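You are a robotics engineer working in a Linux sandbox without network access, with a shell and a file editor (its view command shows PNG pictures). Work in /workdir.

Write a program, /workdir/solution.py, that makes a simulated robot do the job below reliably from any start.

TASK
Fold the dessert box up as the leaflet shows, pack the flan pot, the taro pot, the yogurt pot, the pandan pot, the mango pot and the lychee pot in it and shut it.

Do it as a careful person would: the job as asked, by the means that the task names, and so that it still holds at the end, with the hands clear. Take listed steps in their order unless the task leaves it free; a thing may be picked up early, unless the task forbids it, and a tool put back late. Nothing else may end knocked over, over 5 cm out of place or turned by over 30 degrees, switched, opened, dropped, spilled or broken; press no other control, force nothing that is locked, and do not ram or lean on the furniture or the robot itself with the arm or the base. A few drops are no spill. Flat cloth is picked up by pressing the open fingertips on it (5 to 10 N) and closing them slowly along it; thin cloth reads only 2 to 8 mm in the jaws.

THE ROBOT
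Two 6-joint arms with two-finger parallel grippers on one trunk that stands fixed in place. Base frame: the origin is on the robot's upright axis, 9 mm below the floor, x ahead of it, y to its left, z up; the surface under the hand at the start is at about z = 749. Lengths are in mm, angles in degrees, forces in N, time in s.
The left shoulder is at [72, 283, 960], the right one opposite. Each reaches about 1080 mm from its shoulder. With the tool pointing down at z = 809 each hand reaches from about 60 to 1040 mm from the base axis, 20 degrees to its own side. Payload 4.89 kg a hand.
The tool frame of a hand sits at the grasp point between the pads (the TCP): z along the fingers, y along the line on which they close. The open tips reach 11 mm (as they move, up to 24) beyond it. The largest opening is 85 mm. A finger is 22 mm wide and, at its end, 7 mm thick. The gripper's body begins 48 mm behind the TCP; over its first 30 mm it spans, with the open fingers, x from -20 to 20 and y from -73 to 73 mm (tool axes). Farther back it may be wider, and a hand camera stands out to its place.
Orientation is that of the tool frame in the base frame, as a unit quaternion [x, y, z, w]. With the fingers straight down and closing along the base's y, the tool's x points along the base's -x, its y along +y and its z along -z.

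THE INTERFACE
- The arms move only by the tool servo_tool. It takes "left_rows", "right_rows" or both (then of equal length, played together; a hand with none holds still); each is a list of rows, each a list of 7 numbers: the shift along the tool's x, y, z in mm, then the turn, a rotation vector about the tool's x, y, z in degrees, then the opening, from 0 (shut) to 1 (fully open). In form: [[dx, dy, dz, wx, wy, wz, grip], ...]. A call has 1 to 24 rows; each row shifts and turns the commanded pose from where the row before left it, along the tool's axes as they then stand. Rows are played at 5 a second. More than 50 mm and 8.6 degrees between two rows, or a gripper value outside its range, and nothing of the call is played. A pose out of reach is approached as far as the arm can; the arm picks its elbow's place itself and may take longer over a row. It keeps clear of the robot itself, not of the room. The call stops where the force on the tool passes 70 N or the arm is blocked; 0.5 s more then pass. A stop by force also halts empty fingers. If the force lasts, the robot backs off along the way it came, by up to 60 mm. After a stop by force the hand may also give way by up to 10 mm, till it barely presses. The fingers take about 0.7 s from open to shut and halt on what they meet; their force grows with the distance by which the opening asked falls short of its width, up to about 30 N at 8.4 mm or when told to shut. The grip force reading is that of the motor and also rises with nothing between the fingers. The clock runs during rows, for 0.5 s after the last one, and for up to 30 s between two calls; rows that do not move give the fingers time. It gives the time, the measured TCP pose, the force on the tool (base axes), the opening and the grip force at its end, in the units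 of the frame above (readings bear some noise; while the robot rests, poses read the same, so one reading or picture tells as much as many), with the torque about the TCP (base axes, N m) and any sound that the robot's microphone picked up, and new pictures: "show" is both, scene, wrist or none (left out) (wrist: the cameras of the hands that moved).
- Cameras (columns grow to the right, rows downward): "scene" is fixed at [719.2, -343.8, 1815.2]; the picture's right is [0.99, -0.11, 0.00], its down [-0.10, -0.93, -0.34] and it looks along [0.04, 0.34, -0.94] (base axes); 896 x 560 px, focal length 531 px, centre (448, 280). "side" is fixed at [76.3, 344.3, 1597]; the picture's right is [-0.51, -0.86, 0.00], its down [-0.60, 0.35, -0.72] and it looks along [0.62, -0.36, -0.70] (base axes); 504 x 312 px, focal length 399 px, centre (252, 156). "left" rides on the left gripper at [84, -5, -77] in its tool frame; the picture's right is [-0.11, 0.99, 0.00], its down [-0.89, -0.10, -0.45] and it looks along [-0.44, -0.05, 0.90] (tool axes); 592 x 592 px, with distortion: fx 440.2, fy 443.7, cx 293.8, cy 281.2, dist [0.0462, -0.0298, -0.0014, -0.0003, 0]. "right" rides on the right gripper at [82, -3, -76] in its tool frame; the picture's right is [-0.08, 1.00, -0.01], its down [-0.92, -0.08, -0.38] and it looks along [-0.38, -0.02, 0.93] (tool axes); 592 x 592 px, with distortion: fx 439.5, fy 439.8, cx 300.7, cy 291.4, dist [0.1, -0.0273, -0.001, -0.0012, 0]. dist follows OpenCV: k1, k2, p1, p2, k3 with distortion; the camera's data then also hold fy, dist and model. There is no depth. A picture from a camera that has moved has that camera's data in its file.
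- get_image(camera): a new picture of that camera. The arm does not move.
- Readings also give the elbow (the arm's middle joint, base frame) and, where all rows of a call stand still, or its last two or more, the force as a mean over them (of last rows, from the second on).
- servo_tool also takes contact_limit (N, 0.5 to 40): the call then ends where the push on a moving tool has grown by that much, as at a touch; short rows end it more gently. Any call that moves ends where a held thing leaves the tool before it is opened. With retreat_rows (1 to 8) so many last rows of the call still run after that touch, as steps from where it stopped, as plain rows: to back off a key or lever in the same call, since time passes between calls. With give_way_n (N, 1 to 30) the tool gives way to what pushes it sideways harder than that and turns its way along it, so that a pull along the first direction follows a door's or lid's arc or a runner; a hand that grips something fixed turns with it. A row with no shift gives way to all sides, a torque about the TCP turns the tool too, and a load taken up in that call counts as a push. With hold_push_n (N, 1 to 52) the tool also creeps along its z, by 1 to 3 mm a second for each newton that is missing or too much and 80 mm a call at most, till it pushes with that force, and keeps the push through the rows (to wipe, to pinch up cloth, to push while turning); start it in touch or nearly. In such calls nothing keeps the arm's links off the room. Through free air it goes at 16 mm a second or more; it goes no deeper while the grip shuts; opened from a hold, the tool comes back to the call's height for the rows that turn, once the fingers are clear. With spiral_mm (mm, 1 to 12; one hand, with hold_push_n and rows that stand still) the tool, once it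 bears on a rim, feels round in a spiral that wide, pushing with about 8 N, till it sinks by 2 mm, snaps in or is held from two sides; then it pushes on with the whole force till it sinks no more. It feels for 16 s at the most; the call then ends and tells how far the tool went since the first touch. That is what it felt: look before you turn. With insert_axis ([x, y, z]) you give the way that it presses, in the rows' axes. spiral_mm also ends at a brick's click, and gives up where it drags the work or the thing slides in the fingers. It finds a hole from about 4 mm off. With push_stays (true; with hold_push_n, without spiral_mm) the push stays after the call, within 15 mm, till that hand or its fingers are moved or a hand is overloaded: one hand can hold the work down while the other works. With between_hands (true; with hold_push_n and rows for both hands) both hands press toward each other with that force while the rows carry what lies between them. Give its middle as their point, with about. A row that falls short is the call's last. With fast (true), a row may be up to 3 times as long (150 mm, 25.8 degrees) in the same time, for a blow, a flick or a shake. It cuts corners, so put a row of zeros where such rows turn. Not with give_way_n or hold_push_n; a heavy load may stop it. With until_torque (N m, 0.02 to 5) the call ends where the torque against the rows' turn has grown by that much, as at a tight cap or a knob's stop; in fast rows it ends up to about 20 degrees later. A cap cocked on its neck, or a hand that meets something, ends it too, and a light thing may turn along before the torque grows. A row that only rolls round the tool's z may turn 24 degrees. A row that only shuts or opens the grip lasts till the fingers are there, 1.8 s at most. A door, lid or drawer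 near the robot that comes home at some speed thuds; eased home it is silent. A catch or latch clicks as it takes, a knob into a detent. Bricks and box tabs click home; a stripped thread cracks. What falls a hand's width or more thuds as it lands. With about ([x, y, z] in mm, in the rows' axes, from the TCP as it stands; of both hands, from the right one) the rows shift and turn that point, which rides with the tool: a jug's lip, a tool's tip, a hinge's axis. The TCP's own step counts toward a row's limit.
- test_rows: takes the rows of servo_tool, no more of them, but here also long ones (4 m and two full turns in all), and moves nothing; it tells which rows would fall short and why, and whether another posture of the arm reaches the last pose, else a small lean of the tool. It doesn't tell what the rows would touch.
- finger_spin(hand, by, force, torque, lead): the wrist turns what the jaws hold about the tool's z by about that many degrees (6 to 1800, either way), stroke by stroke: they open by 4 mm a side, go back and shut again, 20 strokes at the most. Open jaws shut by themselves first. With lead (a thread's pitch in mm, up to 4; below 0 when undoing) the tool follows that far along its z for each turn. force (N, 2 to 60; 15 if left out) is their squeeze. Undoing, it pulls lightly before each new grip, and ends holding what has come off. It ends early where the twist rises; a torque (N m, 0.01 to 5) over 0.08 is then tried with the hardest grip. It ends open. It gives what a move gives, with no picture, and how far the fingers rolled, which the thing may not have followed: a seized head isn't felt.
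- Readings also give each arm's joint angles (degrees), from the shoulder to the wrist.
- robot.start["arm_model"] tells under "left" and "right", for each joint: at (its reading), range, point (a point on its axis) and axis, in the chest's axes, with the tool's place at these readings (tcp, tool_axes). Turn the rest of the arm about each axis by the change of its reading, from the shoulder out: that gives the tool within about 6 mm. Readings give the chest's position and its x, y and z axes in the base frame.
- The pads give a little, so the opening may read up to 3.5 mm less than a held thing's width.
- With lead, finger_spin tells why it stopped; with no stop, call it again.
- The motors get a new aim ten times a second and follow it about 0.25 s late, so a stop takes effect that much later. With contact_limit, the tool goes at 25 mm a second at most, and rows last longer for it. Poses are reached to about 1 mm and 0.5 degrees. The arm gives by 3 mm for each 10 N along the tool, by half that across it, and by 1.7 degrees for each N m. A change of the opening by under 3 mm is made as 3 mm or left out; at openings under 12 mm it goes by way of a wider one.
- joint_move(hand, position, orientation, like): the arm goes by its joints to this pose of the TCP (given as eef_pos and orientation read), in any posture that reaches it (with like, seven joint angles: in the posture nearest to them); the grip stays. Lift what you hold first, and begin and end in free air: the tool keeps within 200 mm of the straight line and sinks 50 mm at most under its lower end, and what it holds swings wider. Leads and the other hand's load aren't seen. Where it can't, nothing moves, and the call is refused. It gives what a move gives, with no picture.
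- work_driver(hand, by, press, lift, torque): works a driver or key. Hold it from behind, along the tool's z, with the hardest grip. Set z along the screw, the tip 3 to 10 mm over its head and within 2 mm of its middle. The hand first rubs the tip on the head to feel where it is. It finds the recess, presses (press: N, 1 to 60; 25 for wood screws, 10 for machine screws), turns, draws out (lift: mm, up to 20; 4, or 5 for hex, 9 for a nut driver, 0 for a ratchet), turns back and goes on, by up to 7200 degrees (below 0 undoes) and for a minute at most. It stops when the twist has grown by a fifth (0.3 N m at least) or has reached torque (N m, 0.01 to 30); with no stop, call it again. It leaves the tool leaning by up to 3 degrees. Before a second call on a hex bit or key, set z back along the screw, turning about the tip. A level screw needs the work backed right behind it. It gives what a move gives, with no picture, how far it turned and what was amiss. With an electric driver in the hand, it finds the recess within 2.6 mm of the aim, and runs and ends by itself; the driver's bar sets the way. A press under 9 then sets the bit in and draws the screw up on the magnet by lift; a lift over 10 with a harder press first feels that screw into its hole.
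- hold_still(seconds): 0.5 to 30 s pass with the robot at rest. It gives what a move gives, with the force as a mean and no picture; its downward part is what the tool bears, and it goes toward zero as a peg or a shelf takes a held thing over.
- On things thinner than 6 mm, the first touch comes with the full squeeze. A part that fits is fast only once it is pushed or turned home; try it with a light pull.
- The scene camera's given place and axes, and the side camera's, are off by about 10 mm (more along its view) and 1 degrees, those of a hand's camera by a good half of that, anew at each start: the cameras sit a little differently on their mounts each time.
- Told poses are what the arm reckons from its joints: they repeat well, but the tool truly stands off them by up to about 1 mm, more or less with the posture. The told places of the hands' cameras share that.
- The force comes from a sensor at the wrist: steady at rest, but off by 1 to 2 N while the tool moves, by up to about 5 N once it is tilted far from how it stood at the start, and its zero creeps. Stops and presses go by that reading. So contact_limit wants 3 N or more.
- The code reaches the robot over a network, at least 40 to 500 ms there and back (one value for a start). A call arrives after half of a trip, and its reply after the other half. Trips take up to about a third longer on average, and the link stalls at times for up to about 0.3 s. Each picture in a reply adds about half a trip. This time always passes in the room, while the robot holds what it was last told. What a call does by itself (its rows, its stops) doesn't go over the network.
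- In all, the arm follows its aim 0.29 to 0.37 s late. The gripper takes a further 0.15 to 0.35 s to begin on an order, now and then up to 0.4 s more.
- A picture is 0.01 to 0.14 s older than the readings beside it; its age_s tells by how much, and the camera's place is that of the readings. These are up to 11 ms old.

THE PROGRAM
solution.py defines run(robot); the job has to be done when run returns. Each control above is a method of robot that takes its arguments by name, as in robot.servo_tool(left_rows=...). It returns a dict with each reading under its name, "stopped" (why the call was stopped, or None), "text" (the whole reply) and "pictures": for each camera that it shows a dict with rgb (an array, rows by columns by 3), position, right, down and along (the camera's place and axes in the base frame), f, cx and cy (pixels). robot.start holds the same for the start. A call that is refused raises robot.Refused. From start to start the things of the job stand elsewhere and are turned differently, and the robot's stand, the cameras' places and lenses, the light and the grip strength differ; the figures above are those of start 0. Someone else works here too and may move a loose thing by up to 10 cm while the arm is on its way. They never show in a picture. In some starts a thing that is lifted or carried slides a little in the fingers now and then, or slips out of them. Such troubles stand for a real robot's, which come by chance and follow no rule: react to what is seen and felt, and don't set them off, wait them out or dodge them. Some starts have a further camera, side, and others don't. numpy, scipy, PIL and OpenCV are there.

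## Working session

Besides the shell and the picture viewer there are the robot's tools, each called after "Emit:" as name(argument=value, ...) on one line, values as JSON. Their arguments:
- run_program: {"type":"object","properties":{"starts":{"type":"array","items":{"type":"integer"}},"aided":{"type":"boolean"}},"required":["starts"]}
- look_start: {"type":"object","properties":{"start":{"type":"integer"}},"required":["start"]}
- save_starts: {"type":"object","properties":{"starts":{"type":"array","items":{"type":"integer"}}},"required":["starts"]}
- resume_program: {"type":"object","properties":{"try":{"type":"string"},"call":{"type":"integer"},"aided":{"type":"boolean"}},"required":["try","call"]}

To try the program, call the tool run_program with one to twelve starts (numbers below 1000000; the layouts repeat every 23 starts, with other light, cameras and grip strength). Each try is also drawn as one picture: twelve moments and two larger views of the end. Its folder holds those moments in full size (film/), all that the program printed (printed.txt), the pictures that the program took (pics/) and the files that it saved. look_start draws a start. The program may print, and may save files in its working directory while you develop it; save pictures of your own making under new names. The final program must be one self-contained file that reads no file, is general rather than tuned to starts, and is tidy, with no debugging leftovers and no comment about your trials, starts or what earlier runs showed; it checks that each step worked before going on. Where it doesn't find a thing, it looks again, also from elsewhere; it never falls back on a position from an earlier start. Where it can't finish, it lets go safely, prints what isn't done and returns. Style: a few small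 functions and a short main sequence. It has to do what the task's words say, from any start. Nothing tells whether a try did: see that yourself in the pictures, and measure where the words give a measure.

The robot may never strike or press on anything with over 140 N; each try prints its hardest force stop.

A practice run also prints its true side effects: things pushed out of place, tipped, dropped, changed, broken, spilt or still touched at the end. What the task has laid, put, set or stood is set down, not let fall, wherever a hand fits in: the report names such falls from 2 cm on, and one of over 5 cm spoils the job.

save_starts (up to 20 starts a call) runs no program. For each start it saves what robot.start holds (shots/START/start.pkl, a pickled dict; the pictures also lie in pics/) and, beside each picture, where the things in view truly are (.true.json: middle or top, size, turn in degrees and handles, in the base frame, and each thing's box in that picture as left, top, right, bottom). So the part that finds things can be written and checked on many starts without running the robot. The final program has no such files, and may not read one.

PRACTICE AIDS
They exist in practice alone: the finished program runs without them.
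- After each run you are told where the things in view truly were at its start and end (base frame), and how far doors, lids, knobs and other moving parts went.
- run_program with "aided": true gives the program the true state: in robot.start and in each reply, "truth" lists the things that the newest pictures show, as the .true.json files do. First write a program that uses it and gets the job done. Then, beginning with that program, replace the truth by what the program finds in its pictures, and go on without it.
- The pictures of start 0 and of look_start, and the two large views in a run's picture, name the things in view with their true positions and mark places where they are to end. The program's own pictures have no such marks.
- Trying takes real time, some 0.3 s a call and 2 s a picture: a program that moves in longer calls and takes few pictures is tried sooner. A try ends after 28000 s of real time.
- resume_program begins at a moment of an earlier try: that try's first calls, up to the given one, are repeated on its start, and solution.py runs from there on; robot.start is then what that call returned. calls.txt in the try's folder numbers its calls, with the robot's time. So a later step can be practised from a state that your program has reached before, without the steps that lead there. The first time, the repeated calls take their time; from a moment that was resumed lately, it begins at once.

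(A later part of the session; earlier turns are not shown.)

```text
truly, at the start (base frame, mm): dessert box middle [794.0, 6.0, 737.0], turned -166.0 degrees; flan pot middle [833.0, -483.0, 747.0], turned 159.0 degrees; dessert box inside top [795.0, 4.0, 739.0], turned -166.0 degrees; taro pot middle [919.0, -401.0, 747.0], turned 70.0 degrees; yogurt pot middle [765.0, 305.0, 747.0], turned 96.0 degrees; pandan pot middle [939.0, 282.0, 747.0], turned 81.0 degrees; mango pot middle [758.0, -396.0, 747.0], turned 13.0 degrees; lychee pot middle [902.0, 429.0, 747.0], turned -77.0 degrees; dessert box inner wall middle [752.0, 174.0, 737.0], turned to -0.0 degrees (shut 90.0, open 0.0); dessert box wall top middle [760.0, 142.0, 737.0], turned to -0.0 degrees (shut 90.0, open 0.0); dessert box front wall middle [768.0, 110.0, 737.0], turned to -0.0 degrees (shut 90.0, open 0.0); dessert box right front ear middle [640.0, 75.0, 737.0], turned to -0.0 degrees (shut 90.0, open 0.0); dessert box left front ear middle [897.0, 140.0, 737.0], turned to -0.0 degrees (shut 90.0, open 0.0); dessert box right side middle [666.0, -27.0, 737.0], turned to 0.0 degrees (shut 90.0, open 0.0)
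truly, at the end (base frame, mm): dessert box middle [648.0, -46.0, 737.0], turned -93.0 degrees; flan pot middle [833.0, -483.0, 747.0], turned 159.0 degrees; dessert box inside top [650.0, -46.0, 739.0], turned -93.0 degrees; taro pot middle [885.0, -402.0, 747.0], turned 71.0 degrees; yogurt pot middle [765.0, 305.0, 747.0], turned 96.0 degrees; pandan pot middle [876.0, 284.0, 747.0], turned 81.0 degrees; mango pot middle [758.0, -396.0, 747.0], turned 13.0 degrees; lychee pot middle [902.0, 429.0, 747.0], turned -77.0 degrees; dessert box wall top middle [573.0, -42.0, 797.0], turned to 90.4 degrees (shut 90.0, open 0.0); dessert box left front ear middle [577.0, 30.0, 767.0], turned to 89.6 degrees (shut 90.0, open 0.0); dessert box inner wall middle [577.0, -42.0, 767.0], turned to 88.9 degrees (shut 90.0, open 0.0); dessert box front wall middle [570.0, -41.0, 767.0], turned to 89.5 degrees (shut 90.0, open 0.0); dessert box left side middle [653.0, 57.0, 767.0], turned to 90.4 degrees (shut 90.0, open 0.0); dessert box right front ear middle [570.0, -113.0, 767.0], turned to 89.6 degrees (shut 90.0, open 0.0); dessert box left back ear middle [724.0, 24.0, 767.0], turned to 93.3 degrees (shut 90.0, open 0.0); dessert box right side middle [642.0, -148.0, 767.0], turned to 90.3 degrees (shut 90.0, open 0.0)
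truly, parts that move: dessert box inner wall turns from 90 (shut) to 0 (open) degrees: -0 at the start, -0 to 109.3 on the way, 88.9 at the end; dessert box wall top turns from 90 (shut) to 0 (open) degrees: -0 at the start, -0 to 98.7 on the way, 90.4 at the end; dessert box front wall turns from 90 (shut) to 0 (open) degrees: -0 at the start, -0.1 to 91.6 on the way, 89.5 at the end; dessert box right front ear turns from 90 (shut) to 0 (open) degrees: -0 at the start, -70.2 to 172 on the way, 89.6 at the end; dessert box left front ear turns from 90 (shut) to 0 (open) degrees: -0 at the start, -72.7 to 172 on the way, 89.6 at the end; dessert box right side turns from 90 (shut) to 0 (open) degrees: 0 at the start, 0 to 158.5 on the way, 90.3 at the end; dessert box lid flap turns from 90 (shut) to 0 (open) degrees: -0 at the start, -0 to -0 on the way, 0 at the end; dessert box lid turns from 90 (shut) to 0 (open) degrees: -0 at the start, -0 to 0.3 on the way, -0 at the end

start 170: the program ran to its end; ended at 454 s after 206 calls; force stops 0; side effects: flan box hangs over the edge; picture: runs/064_start170/film.png
truly, at the start (base frame, mm): dessert box middle [759.0, 36.0, 740.0], turned -168.0 degrees; flan pot middle [1024.0, 144.0, 749.0], turned 68.0 degrees; dessert box inside top [760.0, 34.0, 741.0], turned -168.0 degrees; taro pot middle [798.0, 301.0, 749.0], turned -170.0 degrees; yogurt pot middle [997.0, 246.0, 749.0], turned 138.0 degrees; pandan pot middle [754.0, -338.0, 749.0], turned 14.0 degrees; mango pot middle [739.0, -410.0, 749.0], turned -19.0 degrees; lychee pot middle [763.0, -521.0, 749.0], turned 128.0 degrees; dessert box inner wall middle [722.0, 208.0, 740.0], turned to -0.0 degrees (shut 90.0, open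 0.0); dessert box wall top middle [729.0, 176.0, 740.0], turned to -0.0 degrees (shut 90.0, open 0.0); dessert box right front ear middle [606.0, 112.0, 740.0], turned to -0.0 degrees (shut 90.0, open 0.0); dessert box front wall middle [736.0, 143.0, 740.0], turned to -0.0 degrees (shut 90.0, open 0.0); dessert box right lid wing middle [686.0, -202.0, 740.0], turned to 0.0 degrees (shut 90.0, open 0.0); dessert box lid flap middle [825.0, -270.0, 740.0], turned to -0.0 degrees (shut 90.0, open 0.0); dessert box right side middle [629.0, 8.0, 740.0], turned to 0.0 degrees (shut 90.0, open 0.0); dessert box left front ear middle [867.0, 168.0, 740.0], turned to -0.0 degrees (shut 90.0, open 0.0)
truly, at the end (base frame, mm): dessert box middle [603.0, -1.0, 740.0], turned -93.0 degrees; flan pot middle [884.0, 429.0, 749.0], turned 85.0 degrees; dessert box inside top [605.0, -1.0, 741.0], turned -93.0 degrees; taro pot middle [796.0, 321.0, 749.0], turned -168.0 degrees; yogurt pot middle [883.0, 339.0, 749.0], turned 143.0 degrees; pandan pot middle [813.0, -362.0, 749.0], turned 11.0 degrees; mango pot middle [739.0, -410.0, 749.0], turned -19.0 degrees; lychee pot middle [763.0, -521.0, 749.0], turned 128.0 degrees; dessert box wall top middle [527.0, 4.0, 800.0], turned to 90.0 degrees (shut 90.0, open 0.0); dessert box left front ear middle [532.0, 75.0, 769.0], turned to 89.6 degrees (shut 90.0, open 0.0); dessert box inner wall middle [531.0, 4.0, 770.0], turned to 89.3 degrees (shut 90.0, open 0.0); dessert box front wall middle [524.0, 4.0, 770.0], turned to 89.5 degrees (shut 90.0, open 0.0); dessert box left side middle [609.0, 102.0, 770.0], turned to 91.2 degrees (shut 90.0, open 0.0); dessert box right front ear middle [523.0, -68.0, 770.0], turned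 to 89.6 degrees (shut 90.0, open 0.0); dessert box left back ear middle [681.0, 68.0, 769.0], turned to 94.0 degrees (shut 90.0, open 0.0); dessert box right side middle [597.0, -104.0, 770.0], turned to 90.3 degrees (shut 90.0, open 0.0)
truly, parts that move: dessert box inner wall turns from 90 (shut) to 0 (open) degrees: -0 at the start, -0 to 109.4 on the way, 89.3 at the end; dessert box wall top turns from 90 (shut) to 0 (open) degrees: -0 at the start, -0 to 98.3 on the way, 90 at the end; dessert box right front ear turns from 90 (shut) to 0 (open) degrees: -0 at the start, -71.9 to 172 on the way, 89.6 at the end; dessert box front wall turns from 90 (shut) to 0 (open) degrees: -0 at the start, -1.5 to 91.5 on the way, 89.5 at the end; dessert box right lid wing turns from 90 (shut) to 0 (open) degrees: 0 at the start, 0 to 0 on the way, 0 at the end; dessert box lid flap turns from 90 (shut) to 0 (open) degrees: -0 at the start, -0 to -0 on the way, 0 at the end; dessert box right side turns from 90 (shut) to 0 (open) degrees: 0 at the start, 0 to 159.1 on the way, 90.3 at the end; dessert box left front ear turns from 90 (shut) to 0 (open) degrees: -0 at the start, -72.7 to 172 on the way, 89.6 at the end

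start 171: the program ran to its end; ended at 443 s after 199 calls; force stops 0; side effects: flan box hangs over the edge; picture: runs/064_start171/film.png
truly, at the start (base frame, mm): dessert box middle [769.0, -149.0, 738.0], turned -158.0 degrees; flan pot middle [607.0, -623.0, 748.0], turned 92.0 degrees; dessert box inside top [770.0, -150.0, 739.0], turned -158.0 degrees; taro pot middle [928.0, -476.0, 748.0], turned -148.0 degrees; yogurt pot middle [671.0, -476.0, 748.0], turned 21.0 degrees; pandan pot middle [1030.0, 162.0, 748.0], turned -51.0 degrees; mango pot middle [822.0, 188.0, 748.0], turned -121.0 degrees; lychee pot middle [776.0, 263.0, 748.0], turned 32.0 degrees; dessert box inner wall middle [707.0, 5.0, 738.0], turned to -0.0 degrees (shut 90.0, open 0.0); dessert box right front ear middle [612.0, -98.0, 738.0], turned to -0.0 degrees (shut 90.0, open 0.0); dessert box wall top middle [718.0, -22.0, 738.0], turned to -0.0 degrees (shut 90.0, open 0.0); dessert box right back ear middle [692.0, -294.0, 738.0], turned to 0.0 degrees (shut 90.0, open 0.0); dessert box right side middle [652.0, -196.0, 738.0], turned to 0.0 degrees (shut 90.0, open 0.0); dessert box front wall middle [729.0, -50.0, 738.0], turned to -0.0 degrees (shut 90.0, open 0.0); dessert box right lid wing middle [741.0, -387.0, 738.0], turned to 0.0 degrees (shut 90.0, open 0.0); dessert box left front ear middle [846.0, -3.0, 738.0], turned to -0.0 degrees (shut 90.0, open 0.0)
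truly, at the end (base frame, mm): dessert box middle [635.0, -93.0, 738.0], turned -105.0 degrees; flan pot middle [607.0, -623.0, 748.0], turned 92.0 degrees; dessert box inside top [637.0, -94.0, 739.0], turned -105.0 degrees; taro pot middle [874.0, -532.0, 748.0], turned -152.0 degrees; yogurt pot middle [671.0, -476.0, 748.0], turned 21.0 degrees; pandan pot middle [867.0, 260.0, 748.0], turned -47.0 degrees; mango pot middle [822.0, 188.0, 748.0], turned -121.0 degrees; lychee pot middle [776.0, 263.0, 748.0], turned 32.0 degrees; dessert box wall top middle [562.0, -73.0, 791.0], turned to 88.9 degrees (shut 90.0, open 0.0); dessert box left front ear middle [580.0, -6.0, 764.0], turned to 89.6 degrees (shut 90.0, open 0.0); dessert box inner wall middle [565.0, -74.0, 765.0], turned to 90.3 degrees (shut 90.0, open 0.0); dessert box front wall middle [558.0, -72.0, 764.0], turned to 89.5 degrees (shut 90.0, open 0.0); dessert box left side middle [661.0, 2.0, 764.0], turned to 91.1 degrees (shut 90.0, open 0.0); dessert box right front ear middle [543.0, -140.0, 764.0], turned to 89.6 degrees (shut 90.0, open 0.0); dessert box left back ear middle [725.0, -46.0, 764.0], turned to 93.4 degrees (shut 90.0, open 0.0); dessert box right side middle [609.0, -189.0, 764.0], turned to 91.1 degrees (shut 90.0, open 0.0)
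truly, parts that move: dessert box inner wall turns from 90 (shut) to 0 (open) degrees: -0 at the start, -0.9 to 105.8 on the way, 90.3 at the end; dessert box right front ear turns from 90 (shut) to 0 (open) degrees: -0 at the start, -77.8 to 172 on the way, 89.6 at the end; dessert box wall top turns from 90 (shut) to 0 (open) degrees: -0 at the start, -0 to 99 on the way, 88.9 at the end; dessert box right back ear turns from 90 (shut) to 0 (open) degrees: 0 at the start, -77.6 to 172 on the way, 92.8 at the end; dessert box right side turns from 90 (shut) to 0 (open) degrees: 0 at the start, 0 to 160.7 on the way, 91.1 at the end; dessert box front wall turns from 90 (shut) to 0 (open) degrees: -0 at the start, -0.5 to 91 on the way, 89.5 at the end; dessert box right lid wing turns from 90 (shut) to 0 (open) degrees: 0 at the start, 0 to 0 on the way, 0 at the end; dessert box left front ear turns from 90 (shut) to 0 (open) degrees: -0 at the start, -76.2 to 172 on the way, 89.6 at the end
```

```bash
cd /workdir; for d in runs/064_*; do echo "$d | $(grep -E ' crease l| crease r' $d/log.txt | grep -o 'F\[.*') | $(grep -E 'ANG (crease|squeeze|opened)' $d/log.txt | grep -oE 'wt=[0-9]+' | tr '\n' ' ') | $(grep -E 'squeeze [0-9]' $d/log.txt | grep -oE 'g[0-9.]+$') | $(grep -c RETRY $d/log.txt) | $(grep -E 'click' $d/log.txt | tr -d '\n' | tr -s ' ') $(grep -E 'squeeze [0-9]' $d/log.txt | cut -d' ' -f1)"; done
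```

```text
runs/064_start155 | F[-4.  -1.8 18.4] g17.9 | wt=98 wt=76 wt=79  | g9.1 | 0 |  >>#192 heard: click, click #187
runs/064_start161 | F[-2.1  2.5 18.9] g17.1 | wt=98 wt=71 wt=78  | g9.1 | 0 |  >>#193 heard: click, click #188
runs/064_start162 | F[-0.1 -0.5 18.2] g19.1 | wt=95 wt=70 wt=80  | g12.9 | 0 |  >>#177 heard: click, click #173
runs/064_start163 | F[-2.5  0.5 17.4] g18.5 | wt=97 wt=79 wt=80  | g9.1 | 0 |  >>#219 heard: click, click #214
runs/064_start164 | F[-2.6  0.9 16.7] g17.6 | wt=97 wt=75 wt=79  | g9.7 | 1 |  >>#239 heard: click, click #234
runs/064_start165 | F[-2.   2.8 20.1] g17.6 | wt=96 wt=70 wt=79  | g9.1 | 0 |  >>#220 heard: click, click #215
runs/064_start166 | F[-0.   5.4 16.8] g17.5 | wt=96 wt=77 wt=79  | g9.2 | 0 |  >>#182 heard: click, click #177
runs/064_start167 | F[-1.4  1.9 14. ] g15.7 | wt=98 wt=76 wt=79  | g9.3 | 0 |  >>#192 heard: click, click #187
runs/064_start168 | F[-2.4 -2.  20. ] g18.6 | wt=95 wt=70 wt=79  | g11.0 | 0 |  >>#203 heard: click, click #198
runs/064_start169 | F[-2.2 -1.2 17.1] g18.8 | wt=97 wt=71 wt=79  | g9.2 | 0 |  >>#179 heard: click, click #174
runs/064_start170 | F[-3.5 -0.7 20.7] g17.9 | wt=96 wt=69 wt=79  | g10.3 | 0 |  >>#201 heard: click, click #196
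runs/064_start171 | F[ 0.3 -0.6 16.6] g17.7 | wt=97 wt=74 wt=79  | g9.1 | 0 |  >>#194 heard: click, click #189
```

```bash
cd /workdir && cat src/c_see.py
```

```text
# ---------------------------------------------------------------- seeing

CELL, CORNER = 2.0, np.array([380.0, -900.0, 0.0])
GRID = CORNER + CELL * np.stack(np.meshgrid(range(400), range(900), 0, indexing="ij"), -1)[:, :, 0]
PATCH = GRID[:140, :140] - GRID[70, 70]


class View:
    """A hand camera's picture with the fingers masked. `mount` corrects the camera's told place and turn."""

    def __init__(self, picture, hand, pose, mount):
        self.picture, self.hand, self.mount = picture, hand, mount
        self.rgb = picture["rgb"].astype(np.float32) + 4
        self.pose = pose  #D
        tcp, axes = tcp_of(pose)
        profile = (pose[6] / 2 - 5, 17), (pose[6] / 2 + 17, 17), (20, -60), (85, -60)
        for side in (-1, 1):
            finger = [(x, side * y, z) for x in (-23, 23) for y, z in profile]
            hull = cv2.convexHull(self.pixels(tcp + finger @ axes.T).astype(np.int32))
            cv2.fillConvexPoly(self.rgb, hull, (np.nan,) * 3)

    def place(self):
        axes = np.column_stack([self.picture[k] for k in ("right", "down", "along")])
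        return self.picture["position"] + axes @ self.mount[:3], axes @ turn(self.mount[3:])

    def pixels(self, points):
        at, axes = self.place()
        rays, lens = (points - at) @ axes, self.picture
        x, y = np.moveaxis(rays[..., :2] / np.maximum(rays[..., 2:], 1), -1, 0)
        k1, k2, p1, p2, k3 = lens["dist"]
        r2 = np.minimum(x * x + y * y, 1.2)
        bulge = 1 + r2 * (k1 + r2 * (k2 + r2 * k3)) + 2 * (p1 * y + p2 * x).clip(-0.1, 0.1)
        return np.stack([lens["cx"] + lens["f"] * (x * bulge + p2 * r2),
                         lens["cy"] + lens["fy"] * (y * bulge + p1 * r2)], -1)

    def colours(self, points):
        """The colours seen at a 2D array of points, NaN where they are out of sight."""
        return cv2.remap(self.rgb, self.pixels(points).astype(np.float32), None, cv2.INTER_LINEAR,
                         borderMode=cv2.BORDER_CONSTANT, borderValue=(np.nan,) * 3)

    def rims(self, points, outward, reach, contrast=1.35):
        """How far outward of each point bright gives way to dark, NaN where it doesn't within `reach`."""
        steps = np.linspace(-reach, reach, 61)
        bright = self.colours(points[:, None] + steps[:, None] * outward[:, None]).min(-1)
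        drop = -ndimage.gaussian_filter1d(bright, 2.5, order=1)
        best = np.nan_to_num(drop).argmax(1)
        rows, around = np.arange(len(best)), np.pad(bright, ((0, 0), (10, 10)), "edge")
        clear = (around[rows, best] > contrast * around[rows, best + 20]) & (abs(steps[best]) < 0.9 * reach)
        return np.where(clear & np.isfinite(bright).all(1), steps[best], np.nan)


def mosaic(layers, reduce=np.nanmedian):
    with warnings.catch_warnings():
        warnings.simplefilter("ignore")
        return reduce(list(layers), 0)


def filled(polygons):
    mask = np.zeros(GRID.shape[:2], np.uint8)
    for polygon in polygons:
        cv2.fillPoly(mask, [((polygon - CORNER)[:, 1::-1] / CELL).round().astype(np.int32)], 1)
    return mask > 0


def distance_from(mask):
    return CELL * ndimage.distance_transform_edt(~mask)


def rim_points(box, parts):
    """Points along these parts' rims, and the outward direction at each."""
    points, outward = [], []
    for part in parts:
        corners, typical = box.outline(part), TYPICAL.outline(part)
        for a, b, length in zip(corners, corners[1:], apart(typical[:-1], typical[1:])):
            for k in np.linspace(0, 1, int(length / 8) + 1)[1:-1]:
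                points.append(a + k * (b - a))
                outward.append((b[1] - a[1], a[0] - b[0], 0))
    points, outward = (np.vstack([x, x * MIRROR]) for x in (points, outward))
    return box.at(points), unit(outward) @ box.axes.T


def rim_offsets(view, box, parts, reach):
    """The silhouette of these parts as the view should show it, and how far outward it is really seen."""
    points, outward = rim_points(box, parts)
    points[np.sum((view.place()[0] - points) * outward, 1) > 0, 2] = box.origin[2]
    return points, outward, view.rims(points, outward, reach)


def rim_share(views, box, parts):
    """The share of these parts' rims that is seen where it should be."""
    return np.any([abs(rim_offsets(view, box, parts, 8)[2]) < 2.5 for view in views], 0).mean()


def fit_box(views, box, parts, reaches, free):
    """Lays the box's outline on the rims seen. `free` says how far each of these may give: the box's
    x, y, z and yaw, its three sizes and the two cameras' mounts. Also gives the share of the rim found."""
    mounts = {view.hand: view.mount for view in views}
    first = np.hstack([box.origin, box.yaw, box.w, box.d, box.h, *mounts.values()])
    give = np.pad(free, (0, 19))[:len(first)]
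    change = np.zeros(np.count_nonzero(give))

    def changed(by):
        values = first.copy()
        values[give > 0] += by * give[give > 0]
        for mount, new in zip(mounts.values(), values[7:].reshape(-1, 6)):
            mount[:] = new
        return Box(values[:3], *values[3:7])

    def misses(by):
        points, outward = rim_points(changed(by), parts)
        result = [0.3 * by]
        for view, found, rays, drop in sightings:
            at, axes = view.place()
            rays = rays @ axes.T
            seen = at + rays * ((points[found, 2] - drop - at[2]) / rays[:, 2])[:, None]
            result.append(np.sum((seen - points[found]) * outward[found], 1))
        return np.hstack(result)

    for reach in reaches:
        sightings = []
        for view in views:
            points, outward, offsets = rim_offsets(view, box, parts, reach)
            found, (at, axes) = np.isfinite(offsets), view.place()
            drop = rim_points(box, parts)[0][:, 2] - points[:, 2]
            sightings.append((view, found, (points + offsets[:, None] * outward - at)[found] @ axes, drop[found]))
        change = least_squares(misses, change, loss="cauchy", f_scale=reach ** 2 / 30, ftol=1e-4).x
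        box = changed(change)
    return box, rim_share(views, box, parts)


def spot_blank(views, level):
    """The flat blank's likeliest pose, either way round, by a bright band inside its rim and a dark one outside."""
    grid = GRID[::2, ::2] + level * UP
    seen = mosaic(np.log(view.colours(grid).min(-1)) for view in views)
    seen, best = np.nan_to_num(seen - np.nanmedian(seen)), []
    for yaw in range(0, 360, 5):
        inside = filled([TYPICAL.placed(MIDDLE, GRID[200, 200], yaw).shape()])[20:381:2, 20:381:2]
        bands = [mask & (distance_from(~mask) < 12) for mask in (inside, ~inside)]
        kernel = bands[0] / bands[0].sum() - bands[1] / bands[1].sum()
        score = cv2.filter2D(seen, -1, kernel, borderType=cv2.BORDER_CONSTANT)
        best.append((score.max(), yaw, grid.reshape(-1, 3)[score.argmax()]))
    _, yaw, at = max(best)
    return [TYPICAL.placed(MIDDLE, at, yaw + flip) for flip in (0, 180)]


def best_fit(views, guesses, parts, free=(30, 30, 0, 10)):
    return max((fit_box(views, guess, parts, (30, 15, 8, 4), free) for guess in guesses), key=lambda fit: fit[1])


def ring_score(view, grid):
    """Near 1 where edges run all round a point of the grid, at a pot's radius and height."""
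    shade = np.log(view.colours(grid + POT_HEIGHT * UP).min(-1) + 20)
    slope = sum(k * ndimage.gaussian_filter(shade, 1, order, truncate=2) for k, order in ((1, (1, 0)), (1j, (0, 1))))
    edges = np.nan_to_num(slope ** 2) / (np.nan_to_num(abs(slope)) ** 2 + 0.02 ** 2)
    offset = CELL * np.add.outer(np.arange(-16, 17), 1j * np.arange(-16, 17))
    ring = np.clip(4 - abs(abs(offset) - POT_RADIUS + 1), 0, 1)
    return fftconvolve(edges, ring / ring.sum() * np.exp(-2j * np.angle(offset)), "same").real


def peaks(score, grid, least=0.6):
    found = (score == ndimage.maximum_filter(score, 31)) & (score > least)
    return list(grid[found][np.argsort(-score[found])])


def fit_rim(view, pot):
    """The place and the width of a pot that stands near `pot`."""
    ways, radius = heading(np.arange(0, 360, 6)), POT_RADIUS
    for reach in (7, 3):
        offsets = view.rims(pot + POT_HEIGHT * UP + radius * ways, ways, reach, 1.06)
        fit = least_squares(lambda p: np.nan_to_num(ways[:, :2] @ p[:2] + p[2] - offsets), np.zeros(3), loss="cauchy").x
        pot, radius = pot + [fit[0], fit[1], 0], radius + fit[2]
    return pot, 2 * radius


def light_blob(view, grid, free):
    """The points of the largest patch that is lighter than the free table top around it."""
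    shade = np.log(view.colours(grid + POT_HEIGHT * UP) + 20)
    free, blur = free[..., None] & np.isfinite(shade), partial(ndimage.gaussian_filter, sigma=(20, 20, 0))
    light = (free & (shade - blur(np.where(free, shade, 0)) / blur(free + 1e-9) > 0.25)).any(-1)
    disc = apart(GRID[:9, :9], GRID[4, 4]) < 4.5 * CELL
    solid = ndimage.binary_fill_holes(ndimage.binary_closing(light, disc))
    patches = ndimage.label(solid & ndimage.binary_dilation(ndimage.binary_opening(solid, disc), disc))[0]
    return grid[patches == 1 + np.bincount(patches.ravel(), minlength=2)[1:].argmax()]


def lid_side(blob):
    """For the top view of a pot on its side, the direction of its wider end. None if it looks round."""
    offsets = blob - blob.mean(0)
    _, (length, breadth, _), (across, along, _) = np.linalg.svd(offsets, full_matrices=False)
    log("blob", len(blob), breadth / length, np.mean((offsets @ along) * (offsets @ across) ** 2), bearing(along))  #D
    return along * np.sign((offsets @ along) @ (offsets @ across) ** 2) if breadth < 0.77 * length else None


class Table(Frame):
    """A frame on the table's near edge, with U into the table; where its top is free and where the pots stand."""

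    def __init__(self, views, box):
        self.grid = GRID + box.origin[2] * UP
        rough = mosaic(ndimage.gaussian_gradient_magnitude(np.log(view.colours(self.grid).mean(-1) + 20), 1, truncate=2)
                       for view in views)
        blank = filled([box.shape()])
        patches = ndimage.label(ndimage.binary_opening((rough < 0.015) & ~blank, iterations=5))[0]
        bare = np.isin(patches, np.flatnonzero(np.bincount(patches[distance_from(blank) < 60]) > 400)) & (patches > 0)
        slope, ahead = near_edge(bare)
        super().__init__([ahead - 2 * CELL, 0, box.origin[2]], -np.degrees(np.arctan(slope)))
        self.room = distance_from(cv2.morphologyEx(np.uint8(~bare & ~blank), cv2.MORPH_OPEN, np.ones((45, 45))) > 0)
        self.top = filled([GRID[bare][cv2.convexHull(np.float32(GRID[bare][:, :2]), returnPoints=False)[:, 0]]])
        self.pots, self.off_box = self.find_pots(views)[:POTS], distance_from(blank)

    def find_pots(self, views):
        return peaks(np.max([ring_score(view, self.grid) for view in views], 0) * self.top, self.grid, 0.66)

    def claim(self, i, places):
        """Takes the nearest of these places at which no other pot stands for this pot's. False if there is none."""
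        free = [p for p in places if all(apart(p, pot) > POT_RADIUS for j, pot in enumerate(self.pots) if j != i)]
        self.pots[i] = min(free, key=partial(apart, self.pots[i]), default=self.pots[i])
        return bool(free)

    def under(self, point):
        return np.append(point[:2], self.origin[2])

    def clearance(self, points, but=None):
        """How far points are from the end of the free table top, from the box and from all pots but one."""
        cells = np.moveaxis((points - CORNER)[..., :2] / CELL, -1, 0)
        room = ndimage.map_coordinates(np.minimum(self.room, self.off_box), cells, order=0)
        return np.min([room] + [apart(points, pot) - POT_RADIUS for i, pot in enumerate(self.pots) if i != but], 0)


def near_edge(bare):
    """The line x(y) on which the bare table top begins."""
    columns = np.flatnonzero(bare.any(0))
    x, y, _ = GRID[bare.argmax(0)[columns], columns].T
    lines = [np.polyfit(y[[i, j]], x[[i, j]], 1) for i in range(0, len(y), 15) for j in range(i + 60, len(y), 15)]
    near = max((abs(np.polyval(line, y) - x) < 3 for line in lines), key=np.sum, default=0)
    need(np.sum(near) > 120, "the table's edge was not found")
    return np.polyfit(y[near], x[near], 1)


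def survey(arms, inward=0):
    arms.rise()
    views = []
    for x, y, lean in ((650, 615, 0), (840, 615, -9), (840, 435, -9), (840, 255, -9), (690, 255, 0)):
        views += arms.look({hand: hand_pose([x, (y - inward) * SIGN[hand], 1120], (lean, 0), -90 * SIGN[hand], FULL_GAP)
                            for hand in HANDS})
    return views


def nearer_hand(point):
    return "left" if point[1] > 0 else "right"


def touch_level(arms, box):
    hand = nearer_hand(box.origin)
    arms.rest(OTHER[hand])
    arms.travel(hand, hand_pose(box.at(28 * UP), roll=-60 * SIGN[hand]), box.origin[2] + 100)
    need(not arms.shift(hand, -55 * UP, speed=20, contact_limit=5), "the table was not felt")
    level = arms.measured(hand)[2] - 2.3
    arms.lift(hand, 40)
    return level


def close_views(arms, box, hand):
    """The hand's own end of the blank from three sides, which shows how its camera really sits."""
    arms.rest(OTHER[hand])
    over = box.at(MIDDLE + 110 * box.facing(V, SIGN[hand] * V) + 220 * UP)
    ahead = bearing(over - arm_base(hand))
    over -= max(0, apart(over, arm_base(hand)) - 850) * heading(ahead)
    return [arms.look({hand: hand_pose(over, roll=ahead + roll * SIGN[hand], gap=FULL_GAP)})[0]
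            for roll in (-100, 0, 100)]


def measure(arms):
    """Finds the blank and its sizes, the table and the pots."""
    for attempt in range(3):
        views = survey(arms, 55 * attempt)
        box, found = best_fit(views, spot_blank(views, 745), FLAT, (30, 30, 10, 10, 10, 10, 5))
        note(arms, "coarse", box, found)  #D
        if found < 0.5:
            continue
        box.origin[2] = touch_level(arms, box)
        first = nearer_hand(box.origin)
        close = close_views(arms, box, first) + close_views(arms, box, OTHER[first])
        free = (30, 30, 0, 10, 10, 10, 5) + 2 * (4, 4, 8, 0.5, 0.5, 0.5)
        box, _ = fit_box(views + close, box, FLAT, (20, 12, 7, 4), free)
        keep(arms, views=views, close=close, box=box); note(arms, "fine", box, rim_share(close, box, FLAT), rim_share(views, box, FLAT), arms.mounts)  #D
        if min(rim_share(close, box, FLAT), rim_share(views, box, FLAT)) > 0.6:
            table = Table(views, box)
            note(arms, "table", None, table.origin, table.yaw, pot_errors(arms, table))  #D
            if len(table.pots) == POTS:
                return box, table
    raise Trouble("the blank and the six pots were not all found")


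def box_views(arms, box, middle=0 * V, height=250):
    arms.rise()
    over = box.at(middle + height * UP)
    return arms.look({hand: hand_pose(over + 130 * SIGN[hand] * V, roll=-90 * SIGN[hand], gap=FULL_GAP)
                      for hand in HANDS})


def locate(arms, box, parts):
    """Finds the box where it should be; failing that, from higher up and all around that place."""
    around = [box.placed(0 * U, box.at(45 * (x * U + y * V)), box.yaw + spin)
              for x in range(-2, 3) for y in range(-2, 3) for spin in (-15, 15)]
    middle, height = (MIDDLE, 330) if "lid" in parts else (0 * V, 250)
    for higher, guesses in ((0, [box]), (50, around)):
        seen, found = best_fit(box_views(arms, box, middle, height + higher), guesses, parts)
        note(arms, "locate", seen, found, box.local(seen.origin))  #D
        if found > 0.55:
            return seen
    raise Trouble("the box was lost from sight")
```

```bash
cd /workdir && cat src/d_plan.py src/f_pack.py src/g_main.py
```

```text
# ---------------------------------------------------------------- planning

def overhang(box, table):
    """The side and the end of the blank that lie toward the table's edge, and the hand at that end."""
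    side, end = (box.facing(axis, -table.axes @ U) for axis in (U, V))
    return side, end, nearer_hand(box.axes @ end @ table.axes)


class Stops:
    """Where the box lies in turn, `along` the table's edge, so that what is folded next juts out over it."""

    def __init__(self, box, table, along):
        def lying(point, depth, spin):
            return box.placed(point, table.at(depth * U + along * V), table.yaw + spin)

        side, end, _ = overhang(box, table)
        jut = box.axes @ (MIDDLE - (box.w + box.h) * side - 10 * end) @ table.axes @ U
        self.side_out = lying(MIDDLE, jut - 37, box.yaw - table.yaw)
        self.front_out = lying(0 * V, 25, -90)
        self.halfway = lying(MIDDLE, 90, 0 if box.axes @ V @ table.axes @ V > 0 else 180)
        self.lid_out = lying((box.d + box.h + box.lid - 60) * V, 0, 90)
        self.packing = lying(box.d * V, 10, 90)

    def sweep(self, box):
        """A map of how far each place is from all that the box and the low fingers pass over."""
        legs = ((box, self.side_out, FLAT), (self.side_out, self.front_out, FLAT), (self.front_out, self.halfway, OPEN),
                (self.halfway, self.lid_out, OPEN))
        ears = self.front_out.at(np.array([U + V, U - V, -U - V, V - U]) * [box.w + 85, box.d + 55, 0])
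        shapes = [b.shape(parts) for start, goal, parts in legs for b in start.way_to(goal)]
        return distance_from(filled([ears] + shapes))

    def far_strain(self, hand):
        side = self.lid_out.side(hand)
        return strain(hand, self.lid_out.pose(70 * side - 7 * V, 0 * U, side))

    def strain(self):
        packing = [strain(hand, self.packing.pose(-30 * self.packing.side(hand) - 55 * V, 0 * U, V)) for hand in HANDS]
        return max(*packing, min(map(self.far_strain, HANDS)))


def pot_hands(table):
    """The hand for each pot: half of them lie toward either side."""
    middle = np.median([pot[1] for pot in table.pots])
    return [nearer_hand(pot - middle * V) for pot in table.pots]


def parking(table, sweep):
    """Free places for the pots that are in the way or hard to reach, and how cramped these are."""
    grid, clear = table.grid[::4, ::4], sweep[::4, ::4]
    moves, cramped = [], 0
    for i, (pot, hand) in enumerate(zip(table.pots, pot_hands(table))):
        if clear.flat[apart(grid, pot).argmin()] > POT_RADIUS + 20 and apart(pot, arm_base(hand)) < 860:
            continue
        stretch = apart(grid, arm_base(hand))
        room = np.min([clear, table.clearance(grid, i), 890 - stretch, stretch - 380]
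                      + [apart(grid, spot) - POT_RADIUS for _, _, spot in moves], 0)
        best = (30 * np.minimum(room, 62) - apart(grid, pot)).argmax()
        moves.append((i, hand, grid.reshape(-1, 3)[best]))
        cramped += max(0, 60 - room.flat[best])
    return sorted(moves, key=lambda move: move[1]), cramped


def plan(box, table):
    """The place along the edge that both hands reach, clear of the leaflet and with the fewest pots in the way."""
    plans = []
    for along in range(-240, 241, 15):
        stops = Stops(box, table, along)
        if stops.strain() < 1.015:
            sweep = stops.sweep(box)
            moves, cramped = parking(table, sweep)
            behind = table.room[(sweep == 0) & (table.local(table.grid)[..., 0] > 280) & ~filled([box.shape()])]
            tight = max(0, 15 - behind.min(initial=15)) + np.sqrt(np.sum(behind == 0))
            effort = 10 * len(moves) + apart(box.origin, stops.side_out.origin) / 30
            plans.append((effort + cramped + tight + 1500 * max(0, stops.strain() - 0.99), along, stops, moves))
    need(plans, "the table is out of reach")
    log("plan", min(plans)[:2], [(i, hand, spot[:2]) for i, hand, spot in min(plans)[3]])  #D
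    return min(plans)[2:]


# ---------------------------------------------------------------- the pots

def pot_pose(pot, roll, lean, gap=FULL_GAP):
    """The hand astride a pot's rim, leant away from its camera's side."""
    tip = pot + (9 + lean / 35) * UP - 11 * np.tan(np.radians(lean)) * heading(roll)
    return hand_pose(tip, lean * heading(roll), roll, gap)


def sideways(hand, point):
    """The bearing toward which a hand at this point leans with ease."""
    return bearing(point - arm_base(hand)) + 115 * SIGN[hand]


def freest_roll(table, i, hand, lean, wanted):
    def cost(roll):
        stretch, _ = wrist_of(hand, pot_pose(table.pots[i], roll, lean))
        fingers_and_camera = table.pots[i] + 45 * heading(roll + np.array([90, 180, 270]))
        return (max(0, stretch - 880, 2.5 * (378 - stretch)) + 0.02 * abs(wrapped(roll - wanted))
                - min(table.clearance(fingers_and_camera, i).min(), 30))

    return min(bearing(table.pots[i] - arm_base(hand)) + SIGN[hand] * np.arange(-155, 171, 5), key=cost)


def follow_pot(arms, table, i, view):
    """Updates a pot's place from this view, or else from a new survey. True if it stood where it was thought to."""
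    was, around = table.pots[i], table.pots[i] + PATCH
    if table.claim(i, peaks(ring_score(view, around), around)):
        return apart(table.pots[i], was) < 10
    need(table.claim(i, table.find_pots(survey(arms))), "a pot was lost from sight")
    return False


def take_pot(arms, table, i, hand, lean, wanted):
    """Looks at the pot from close by and grips it. Gives its width; None if it stands elsewhere or was missed."""
    roll = freest_roll(table, i, hand, lean, wanted)
    astride = pot_pose(table.pots[i], roll, lean)
    back = -pointing(astride)
    arms.travel(hand, shifted(astride, 50 * back), table.origin[2] + 110)
    view, = arms.look({hand: arms.aim[hand]})
    if follow_pot(arms, table, i, view):
        table.pots[i], width = fit_rim(view, table.pots[i])
        slack = 14 if table.clearance(table.pots[i][None], i) > 42 else 8
        astride = pot_pose(table.pots[i], roll, lean, width + slack)
        arms.move(hand, shifted(astride, 30 * back))
        if arms.move(hand, astride, speed=25, contact_limit=8) and arms.jaws(hand, width - SQUEEZE):
            note(arms, f"took {i} {hand[0]}", None, table.pots[i][:2], pot_errors(arms, table)[i], "roll", roll, "lean", lean, "w", width, arms.gap(hand), arms.reply[hand + "_finger_force"])  #D
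            return width
        arms.jaws(hand, astride[6])
    note(arms, "pot missed", None, i, table.pots[i], arms.gap(hand))  #D
    return None


def find_fallen(arms, table, i, hand):
    """Looks straight down on a pot that has slipped. Gives the way its lid faces if it lies on its side."""
    arms.rise()
    for height in (150, 20, 20):
        around, above = table.pots[i] + PATCH, pot_pose(table.pots[i], sideways(hand, table.pots[i]), 25)
        view, = arms.look({hand: shifted(above, height * UP - 95 * pointing(above))})
        blob = light_blob(view, around, table.clearance(around, i) > 4)
        keep(arms, **{f"blob{arms.robot.n}": [view, around, table.clearance(around, i) > 4]})  #D
        log("ring", ring_score(view, around).max(), len(blob))  #D
        lies = not table.claim(i, peaks(ring_score(view, around), around)) and len(blob)
        if lies:
            table.pots[i] = blob.mean(0)
    return lid_side(blob) if lies else None


def stand_up(arms, table, i, hand, width, spot):
    """Tilts a pot that lies on its side back on its base at `spot`. A hemmed-in one is fetched out by its ends."""
    for _ in range(3):
        lid = find_fallen(arms, table, i, hand)
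        if lid is None:
            return
        free = table.clearance(table.pots[i] + 42 * np.cross(lid, [UP, -UP]), i).min() > 0
        size, spin, lean, way = (width, 0, 42, sideways(hand, spot)) if free else (width / 2, 90, 0, bearing(-lid))
        middle = table.pots[i] + 7 * free * lid + 12 * UP
        astride = min((hand_pose(middle, roll=bearing(lid) + spin + flip, gap=size + 18) for flip in (0, 180)),
                      key=lambda pose: abs(wrist_of(hand, pose)[1]))
        need(arms.travel(hand, astride, table.origin[2] + 115, 55), "a fallen pot could not be gripped")
        arms.jaws(hand, size - SQUEEZE)
        note(arms, "LYING", None, table.pots[i], bearing(lid), free, arms.gap(hand), arms.reply[hand + "_finger_force"])  #D
        tip, roll = spot + lean * (UP / 6 - heading(way) / 2) + 11 * UP, astride[5] + way - bearing(-lid)
        arms.travel(hand, hand_pose(tip, lean * heading(way), roll, size - SQUEEZE), table.origin[2] + 55, 25)
        arms.jaws(hand, size + 18)
        arms.lift(hand, 60)
        table.pots[i] = spot


def set_down(arms, hand, down):
    """Lowers a pot. Where a finger grazes the card on the way, it edges aside and presses a little harder."""
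    for limit in (6, 12, 18):
        arms.move(hand, shifted(down, -1.5 * UP), speed=25, loaded=True, contact_limit=limit)
        note(arms, "put", None, arms.measured(hand)[:3] - down[:3], arms.force(hand), arms.gap(hand), arms.reply["stopped"])  #D
        if arms.measured(hand)[2] < down[2] + 6 or not arms.holds(hand):
            return arms.holds(hand)
        down = shifted(down, 2.5 * heading(down[5]))
        arms.shift(hand, 2.5 * heading(down[5]) + 2 * UP)
        note(arms, "RETRY put", None)  #D
    return False


def move_pot(arms, table, i, hand, lean, roll, way_for):
    """Carries a pot low along the way that `way_for` gives for its place and width. True if it stands at the end."""
    arms.rest(OTHER[hand])
    width = take_pot(arms, table, i, hand, lean, roll)
    if width is None:
        return False
    start, stood, places = arms.aim[hand], table.pots[i], way_for(table.pots[i], width)
    *way, down = [shifted(start, 36 * UP)] + [pot_pose(place, roll, lean, width - SQUEEZE) for place in places]
    placed = arms.move(hand, *way, shifted(down, 28 * UP), speed=130, loaded=True) and set_down(arms, hand, down)
    if not arms.holds(hand):
        note(arms, "SLIPPED", None, arms.aim[hand], arms.gap(hand))  #D
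        table.pots[i] = table.under(arms.aim[hand])
        stand_up(arms, table, i, hand, width, stood)
        return apart(table.pots[i], places[-1]) < 7
    if placed:
        table.pots[i] = table.under(places[-1])
    else:
        note(arms, "RETRY back", None)  #D
        arms.travel(hand, start, way[-1][2], 25)
    arms.jaws(hand, width + 5)
    arms.lift(hand, 60)
    return placed


def park(arms, table, i, hand, spot):
    """Moves a pot to a free spot. For a far one the hand leans back toward its base."""
    for _ in range(7):
        lean = np.interp(apart(table.pots[i], arm_base(hand)), [880, 1010, 1045], [35, 35, 48], left=0)
        roll = freest_roll(table, i, hand, lean, -60 * SIGN[hand])
        roll += bearing(spot - arm_base(hand)) - bearing(table.pots[i] - arm_base(hand))
        if move_pot(arms, table, i, hand, lean, roll, lambda *_: [spot + 36 * UP, spot]):
            return
    raise Trouble("a pot could not be moved to a handy place")


def way_in(box, side, row, corner, pot, width):
    """A pot's way over a wall to its place, in two rows of three that leave room for the wings and the flap."""
    foremost = 28 + 1.5 * width - box.d
    back = max(foremost, (foremost + box.d - 17 - width / 2) / 2)
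    place = (back if row > 0 else back - width - 3) * V + corner * min(width + 8, box.w - 39) * side
    start = box.local(pot)
    if abs(start[0]) > box.w + 100:
        start[1] = 0
    rising = [start.clip([-box.w - off, -box.d - off, z], [box.w + off, -20, z])
              for off, z in ((100, 36), (65, box.h + 10))]
    return box.at(np.array([*rising, place + (box.h + 10) * UP, place + CARD * UP]))


def pots_in(arms, box):
    grid = box.at(CARD * UP) + PATCH
    return peaks(np.max([ring_score(view, grid) for view in box_views(arms, box)], 0), grid, 0.52)


def pack_pot(arms, box, table, i, hand, row, corner):
    stood = table.pots[i]
    for _ in range(7):
        side, fell_in = box.side(hand), all(abs(box.local(table.pots[i])[:2]) < (box.w, box.d))
        table.off_box = distance_from(~filled([box.shape(TRAY)]) if fell_in else filled([box.shape(OPEN)]))
        if apart(table.pots[i], arm_base(hand)) > 900:
            park(arms, table, i, hand, stood)
        roll = bearing(-box.axes @ (side + row * V if corner else V))
        if move_pot(arms, table, i, hand, 25 * corner, roll, partial(way_in, box, side, row, corner)):
            return box
        box = locate(arms, box, TRAY)
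    raise Trouble("a pot could not be put in the box")


def pack(arms, box, table):
    hands = pot_hands(table)
    waiting = {hand: [i for i in range(POTS) if hands[i] == hand] for hand in HANDS}
    order = ("left", -1, 0), ("right", 1, 0), ("right", 1, 1), ("right", -1, 1), ("left", -1, 1), ("left", 1, 1)
    for hand, row, corner in order:
        box = pack_pot(arms, box, table, waiting[hand].pop(), hand, row, corner)
    log(*[f"{n[:4]}{box.local(np.array(t['centre']))}/{t['tilt']}" for n, t in arms.robot.T.items() if n.endswith("pot")])  #D
    need(len(pots_in(arms, box)) >= POTS, "not all the pots stand in the box")
    return locate(arms, box, TRAY)


# ---------------------------------------------------------------- shutting

def lifting_pose(box, camera, angle):
    """Shut jaws under the lid's end, when back wall and lid have together been folded by `angle`."""
    foot = box.d * V + CARD / 2 * UP
    hinge, reach = (foot, box.h + box.lid - 28) if angle < 90 else (foot + box.h * UP, box.lid - 0.3 * angle)
    point = swung(hinge, V, angle, reach, CARD / 2)
    return box.pose(swung(point, V, -45, np.interp(angle, [45, 135], [12, 2])), 45 * V, camera)


def forked_pose(box, camera, ajar, slack=0):
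    """One finger on the lid and the other behind the back wall, so that the box can't slide away."""
    top = box.d * V + (box.h + CARD / 2) * UP
    on_lid, behind = swung(top, V, 180 - ajar, 66, CARD / 2), top + (CARD / 2 + slack) * V - 12 * UP
    across = on_lid - behind
    lean = np.degrees(np.arctan2(across[2], -across[1])) * V
    return box.pose((on_lid + behind) / 2, lean, camera, np.linalg.norm(across))


def guiding_pose(box, side, point):
    """Shut jaws with the rear edge of their tips on a point."""
    return box.pose(point - 11.5 * V - 2 * UP, 15 * side - 10 * V, side - 4 * V)


def close_lid(arms, box, front):
    """The hand at the front holds the box and then tucks the flap in, while the other brings the lid down."""
    back, side = OTHER[front], box.side(front)
    corner = (box.w - 30) * side - (box.d - 3.5) * V + (box.h - 12) * UP
    grip_wall(arms, box, front, box.pose(corner, 40 * side, side, 36), 21)
    arms.travel(back, shifted(lifting_pose(box, -side, 20), 45 * box.axes @ V), box.origin[2] + 200)
    arms.move(back, *[lifting_pose(box, -side, a) for a in np.linspace(20, 125, 12)], speed=90)
    st(arms, box, "110"); ang(arms, "110")  #D
    arms.jaws(front, 30)
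    arms.shift(front, -33 * pointing(arms.aim[front]), speed=60)
    arms.shift(front, 100 * box.axes @ side)
    arms.move(back, *[lifting_pose(box, -side, a) for a in (133, 140)], speed=60)
    ang(arms, "140")  #D
    arms.move(back, forked_pose(box, -side, 38, 10), speed=50)
    arms.move(back, forked_pose(box, -side, 34), forked_pose(box, -side, 29), speed=30)
    st(arms, box, "fork", back); ang(arms, "fork")  #D
    hinge = swung(box.d * V + (box.h + CARD / 2) * UP, -V, 29, box.lid)
    arc = [guiding_pose(box, side, swung(hinge, V, a, box.flap - 12, CARD / 2)) for a in range(170, 255, 12)]
    arms.travel(front, arc[0], box.origin[2] + 170)
    arms.move(front, *arc, speed=30)
    st(arms, box, "guide"); ang(arms, "guide", "scene", front)  #D
    ajar = np.degrees((box.flap - 6) / box.lid)
    tucked = guiding_pose(box, side, (17 - box.d) * V + (box.h + 7) * UP)
    arms.move_both({front: [tucked], back: [forked_pose(box, -side, ajar)]}, 15)
    arms.move(back, forked_pose(box, -side, ajar - 4), speed=15)
    st(arms, box, "in"); ang(arms, "in", "scene", front)  #D
    arms.shift(front, -30 * box.axes @ V, speed=40)
    arms.move(back, *[forked_pose(box, -side, ajar) for ajar in (8, 3, 0, -2)], speed=15)
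    st(arms, box, "close", back); ang(arms, "close", "scene", front)  #D
    arms.wait(3)
    arms.shift(back, box.axes @ (15 * UP + 8 * V), speed=40)
    ang(arms, "let go", "scene", front)  #D


def is_shut(arms, box, hand):
    """A lid that is down hides the pots but, seen low from behind, not the top of the front wall."""
    if pots_in(arms, box):
        return False
    arms.rest(OTHER[hand])
    view, = arms.look({hand: box.pose((box.d + 90) * V + 170 * UP, 15 * V, V, FULL_GAP)})
    keep(arms, shut=[view], shutbox=box); note(arms, "shut", None, rim_offsets(view, box, ["front top"], 15)[2])  #D
    return np.mean(abs(rim_offsets(view, box, ["front top"], 15)[2]) < 7) > 0.5


def shut(arms, box, hand):
    for _ in range(2):
        close_lid(arms, box, hand)
        box = locate(arms, box, TRAY)
        if is_shut(arms, box, hand):
            return
        note(arms, "RETRY shut", None)  #D
    raise Trouble("the lid did not stay down")


# ---------------------------------------------------------------- the job

def withdraw(arms):
    for hand in HANDS:
        with suppress(Trouble, arms.robot.Refused):
            arms.jaws(hand, min(FULL_GAP, arms.gap(hand) + 10))
            arms.lift(hand, 60)
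            arms.rest(hand)


def run(robot):
    robot = Spy(robot)  #D
    arms, to_do = Arms(robot), ["fold the box", "pack the pots", "shut the lid"]
    try:
        box, table = measure(arms)
        stops, moves = plan(box, table)
        for pot, hand, spot in moves:
            park(arms, table, pot, hand, spot)
        keep(arms, table=table, box=box)  #D
        box = fold_tray(arms, box, table, stops)
        box = fold_lid(arms, box, stops)
        to_do.pop(0)
        box = pack(arms, box, table)
        to_do.pop(0)
        shut(arms, box, min(HANDS, key=stops.far_strain))
    except (Trouble, robot.Refused) as trouble:
        print(f"Not done: {', '.join(to_do)} ({trouble}).")
    withdraw(arms)
```

```bash
cd /workdir && for s in 164 162; do echo == $s; sed -n '/ over [lr]/,$p' runs/064_start$s/log.txt | cut -c1-170; done
```

```text
== 164
#220 t492 over l [-39.8 -73.7  42.9] e[0.2 0.8 2.1] F[-1.8  0.7  4.3] g70.8
#221 t492 ANG over fw=91 iw=13 lbe=94 lfe=97 ls=86 rbe=96 wt=67 | [ 681.  -34.  732. -100.    0.]
   >>#222 stopped in row 12 (left hand): the held thing left the tool; the commanded pose is now the measured one
#224 t499 crease l [-39.9 -74.5  42.8] e[0.1 1.3 7.4] F[-2.6  0.9 16.7] g17.6
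#225 t499 ANG crease fw=89 iw=9 lbe=94 lfe=93 ls=91 rbe=96 wt=97 | [ 681.  -34.  732. -100.    0.]
#228 t506 down 180 l [-40.1 -63.3  43.5] e[-0.1 -1.  -1. ] F[-2.1  0.1  1.4] g44.7
#229 t507 down 200 l [-40.1 -64.1  35.7] e[-0.1 -1.  -0. ] F[-1.7  0.6  3.9] g42.0
#230 t508 down 220 l [-40.  -65.3  29.3] e[ 0.  -0.1  1.7] F[-2.4  1.7  5.7] g36.3
#231 t510 down 230 l [-39.7 -66.5  26.1] e[0.3 0.8 1.4] F[-2.3  3.2  4.3] g32.3
#232 t512 down 240 l [-39.4 -68.2  18.4] e[ 0.6 -0.2  1.6] F[-1.8  2.5  4.6] g30.0
#233 t514 down 250 l [-39.8 -70.4  13.5] e[0.2 0.3 0.8] F[0.6 3.1 3.8] g25.6
#234 t517 squeeze 26.4 l [-40.  -78.4  16. ] e[ 0.   0.4 -2. ] F[-0.6  4.7 -2. ] g9.7
#235 t517 ANG squeeze fw=90 iw=106 lbe=94 lfe=90 ls=91 rbe=96 wt=75 | [ 679.  -33.  732. -100.    0.]
#237 t519 ANG opened fw=90 iw=100 lbe=94 lfe=90 ls=91 rbe=96 wt=79 | [ 679.  -33.  732. -100.    0.]
   >>#239 heard: click, click
#239 t525 press l [-39.7 -77.6  62.7] e[ 0.3 -0.3 -2. ] F[-0.7 -0.1 -1.6] g0.0
#240 t525 ANG press fw=89 iw=91 lbe=94 lfe=90 ls=91 rbe=96 wt=88 | [ 679.  -33.  732. -100.    0.]
   >>#241 stopped in row 3 (right hand): the held thing left the tool; the commanded pose is now the measured one
HALT
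== 162
#161 t389 over l [-40.1 -67.7  47.2] e[-0.1 -0.5  1.5] F[ 1.5 -1.2  3.9] g71.4
#162 t389 ANG over fw=91 iw=13 lbe=94 lfe=97 ls=86 rbe=92 wt=70 | [650.  64. 739. -83.   0.]
#163 t393 crease l [-40.2 -67.   49.1] e[-0.2  1.5  8.7] F[-0.1 -0.5 18.2] g19.1
#164 t393 ANG crease fw=87 iw=9 lbe=94 lfe=94 ls=91 rbe=92 wt=95 | [650.  64. 739. -83.   0.]
#167 t400 down 180 l [-40.3 -55.2  49.8] e[-0.3 -0.2  0.4] F[ 2.2 -0.5  1.5] g44.5
#168 t403 down 200 l [-40.5 -55.8  41.3] e[-0.5 -0.1  0.6] F[1.2 0.2 3.7] g42.1
#169 t404 down 220 l [-40.4 -57.   34.9] e[-0.4  0.9  2.4] F[0.7 2.4 5.4] g37.1
#170 t406 down 230 l [-40.2 -57.6  27.4] e[-0.2  0.8  1.9] F[1.2 1.9 5.6] g35.1
#171 t408 down 240 l [-40.1 -58.1  18.8] e[-0.1  1.3  1.5] F[-0.1  2.   4. ] g32.8
#172 t410 down 250 l [-40.1 -61.9  14.1] e[-0.1  0.6  1.2] F[0.7 3.2 4. ] g27.3
#173 t414 squeeze 23.6 l [-40.2 -70.7  18.1] e[-0.2  0.8  0.1] F[0.5 4.  1.4] g12.9
#174 t414 ANG squeeze fw=90 iw=105 lbe=94 lfe=90 ls=91 rbe=92 wt=70 | [647.  64. 739. -82.   0.]
#176 t416 ANG opened fw=90 iw=100 lbe=94 lfe=90 ls=91 rbe=92 wt=80 | [647.  64. 739. -82.   0.]
   >>#177 heard: click, click
#178 t423 press l [-41.  -70.3  68.8] e[-1.  -0.3 -0.8] F[ 0.3 -0.  -0.5] g0.0
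#179 t423 ANG press fw=90 iw=88 lbe=94 lfe=90 ls=91 rbe=92 wt=91 | [648.  64. 739. -82.   0.]
   >>#180 stopped in row 3 (right hand): the held thing left the tool; the commanded pose is now the measured one
HALT
```

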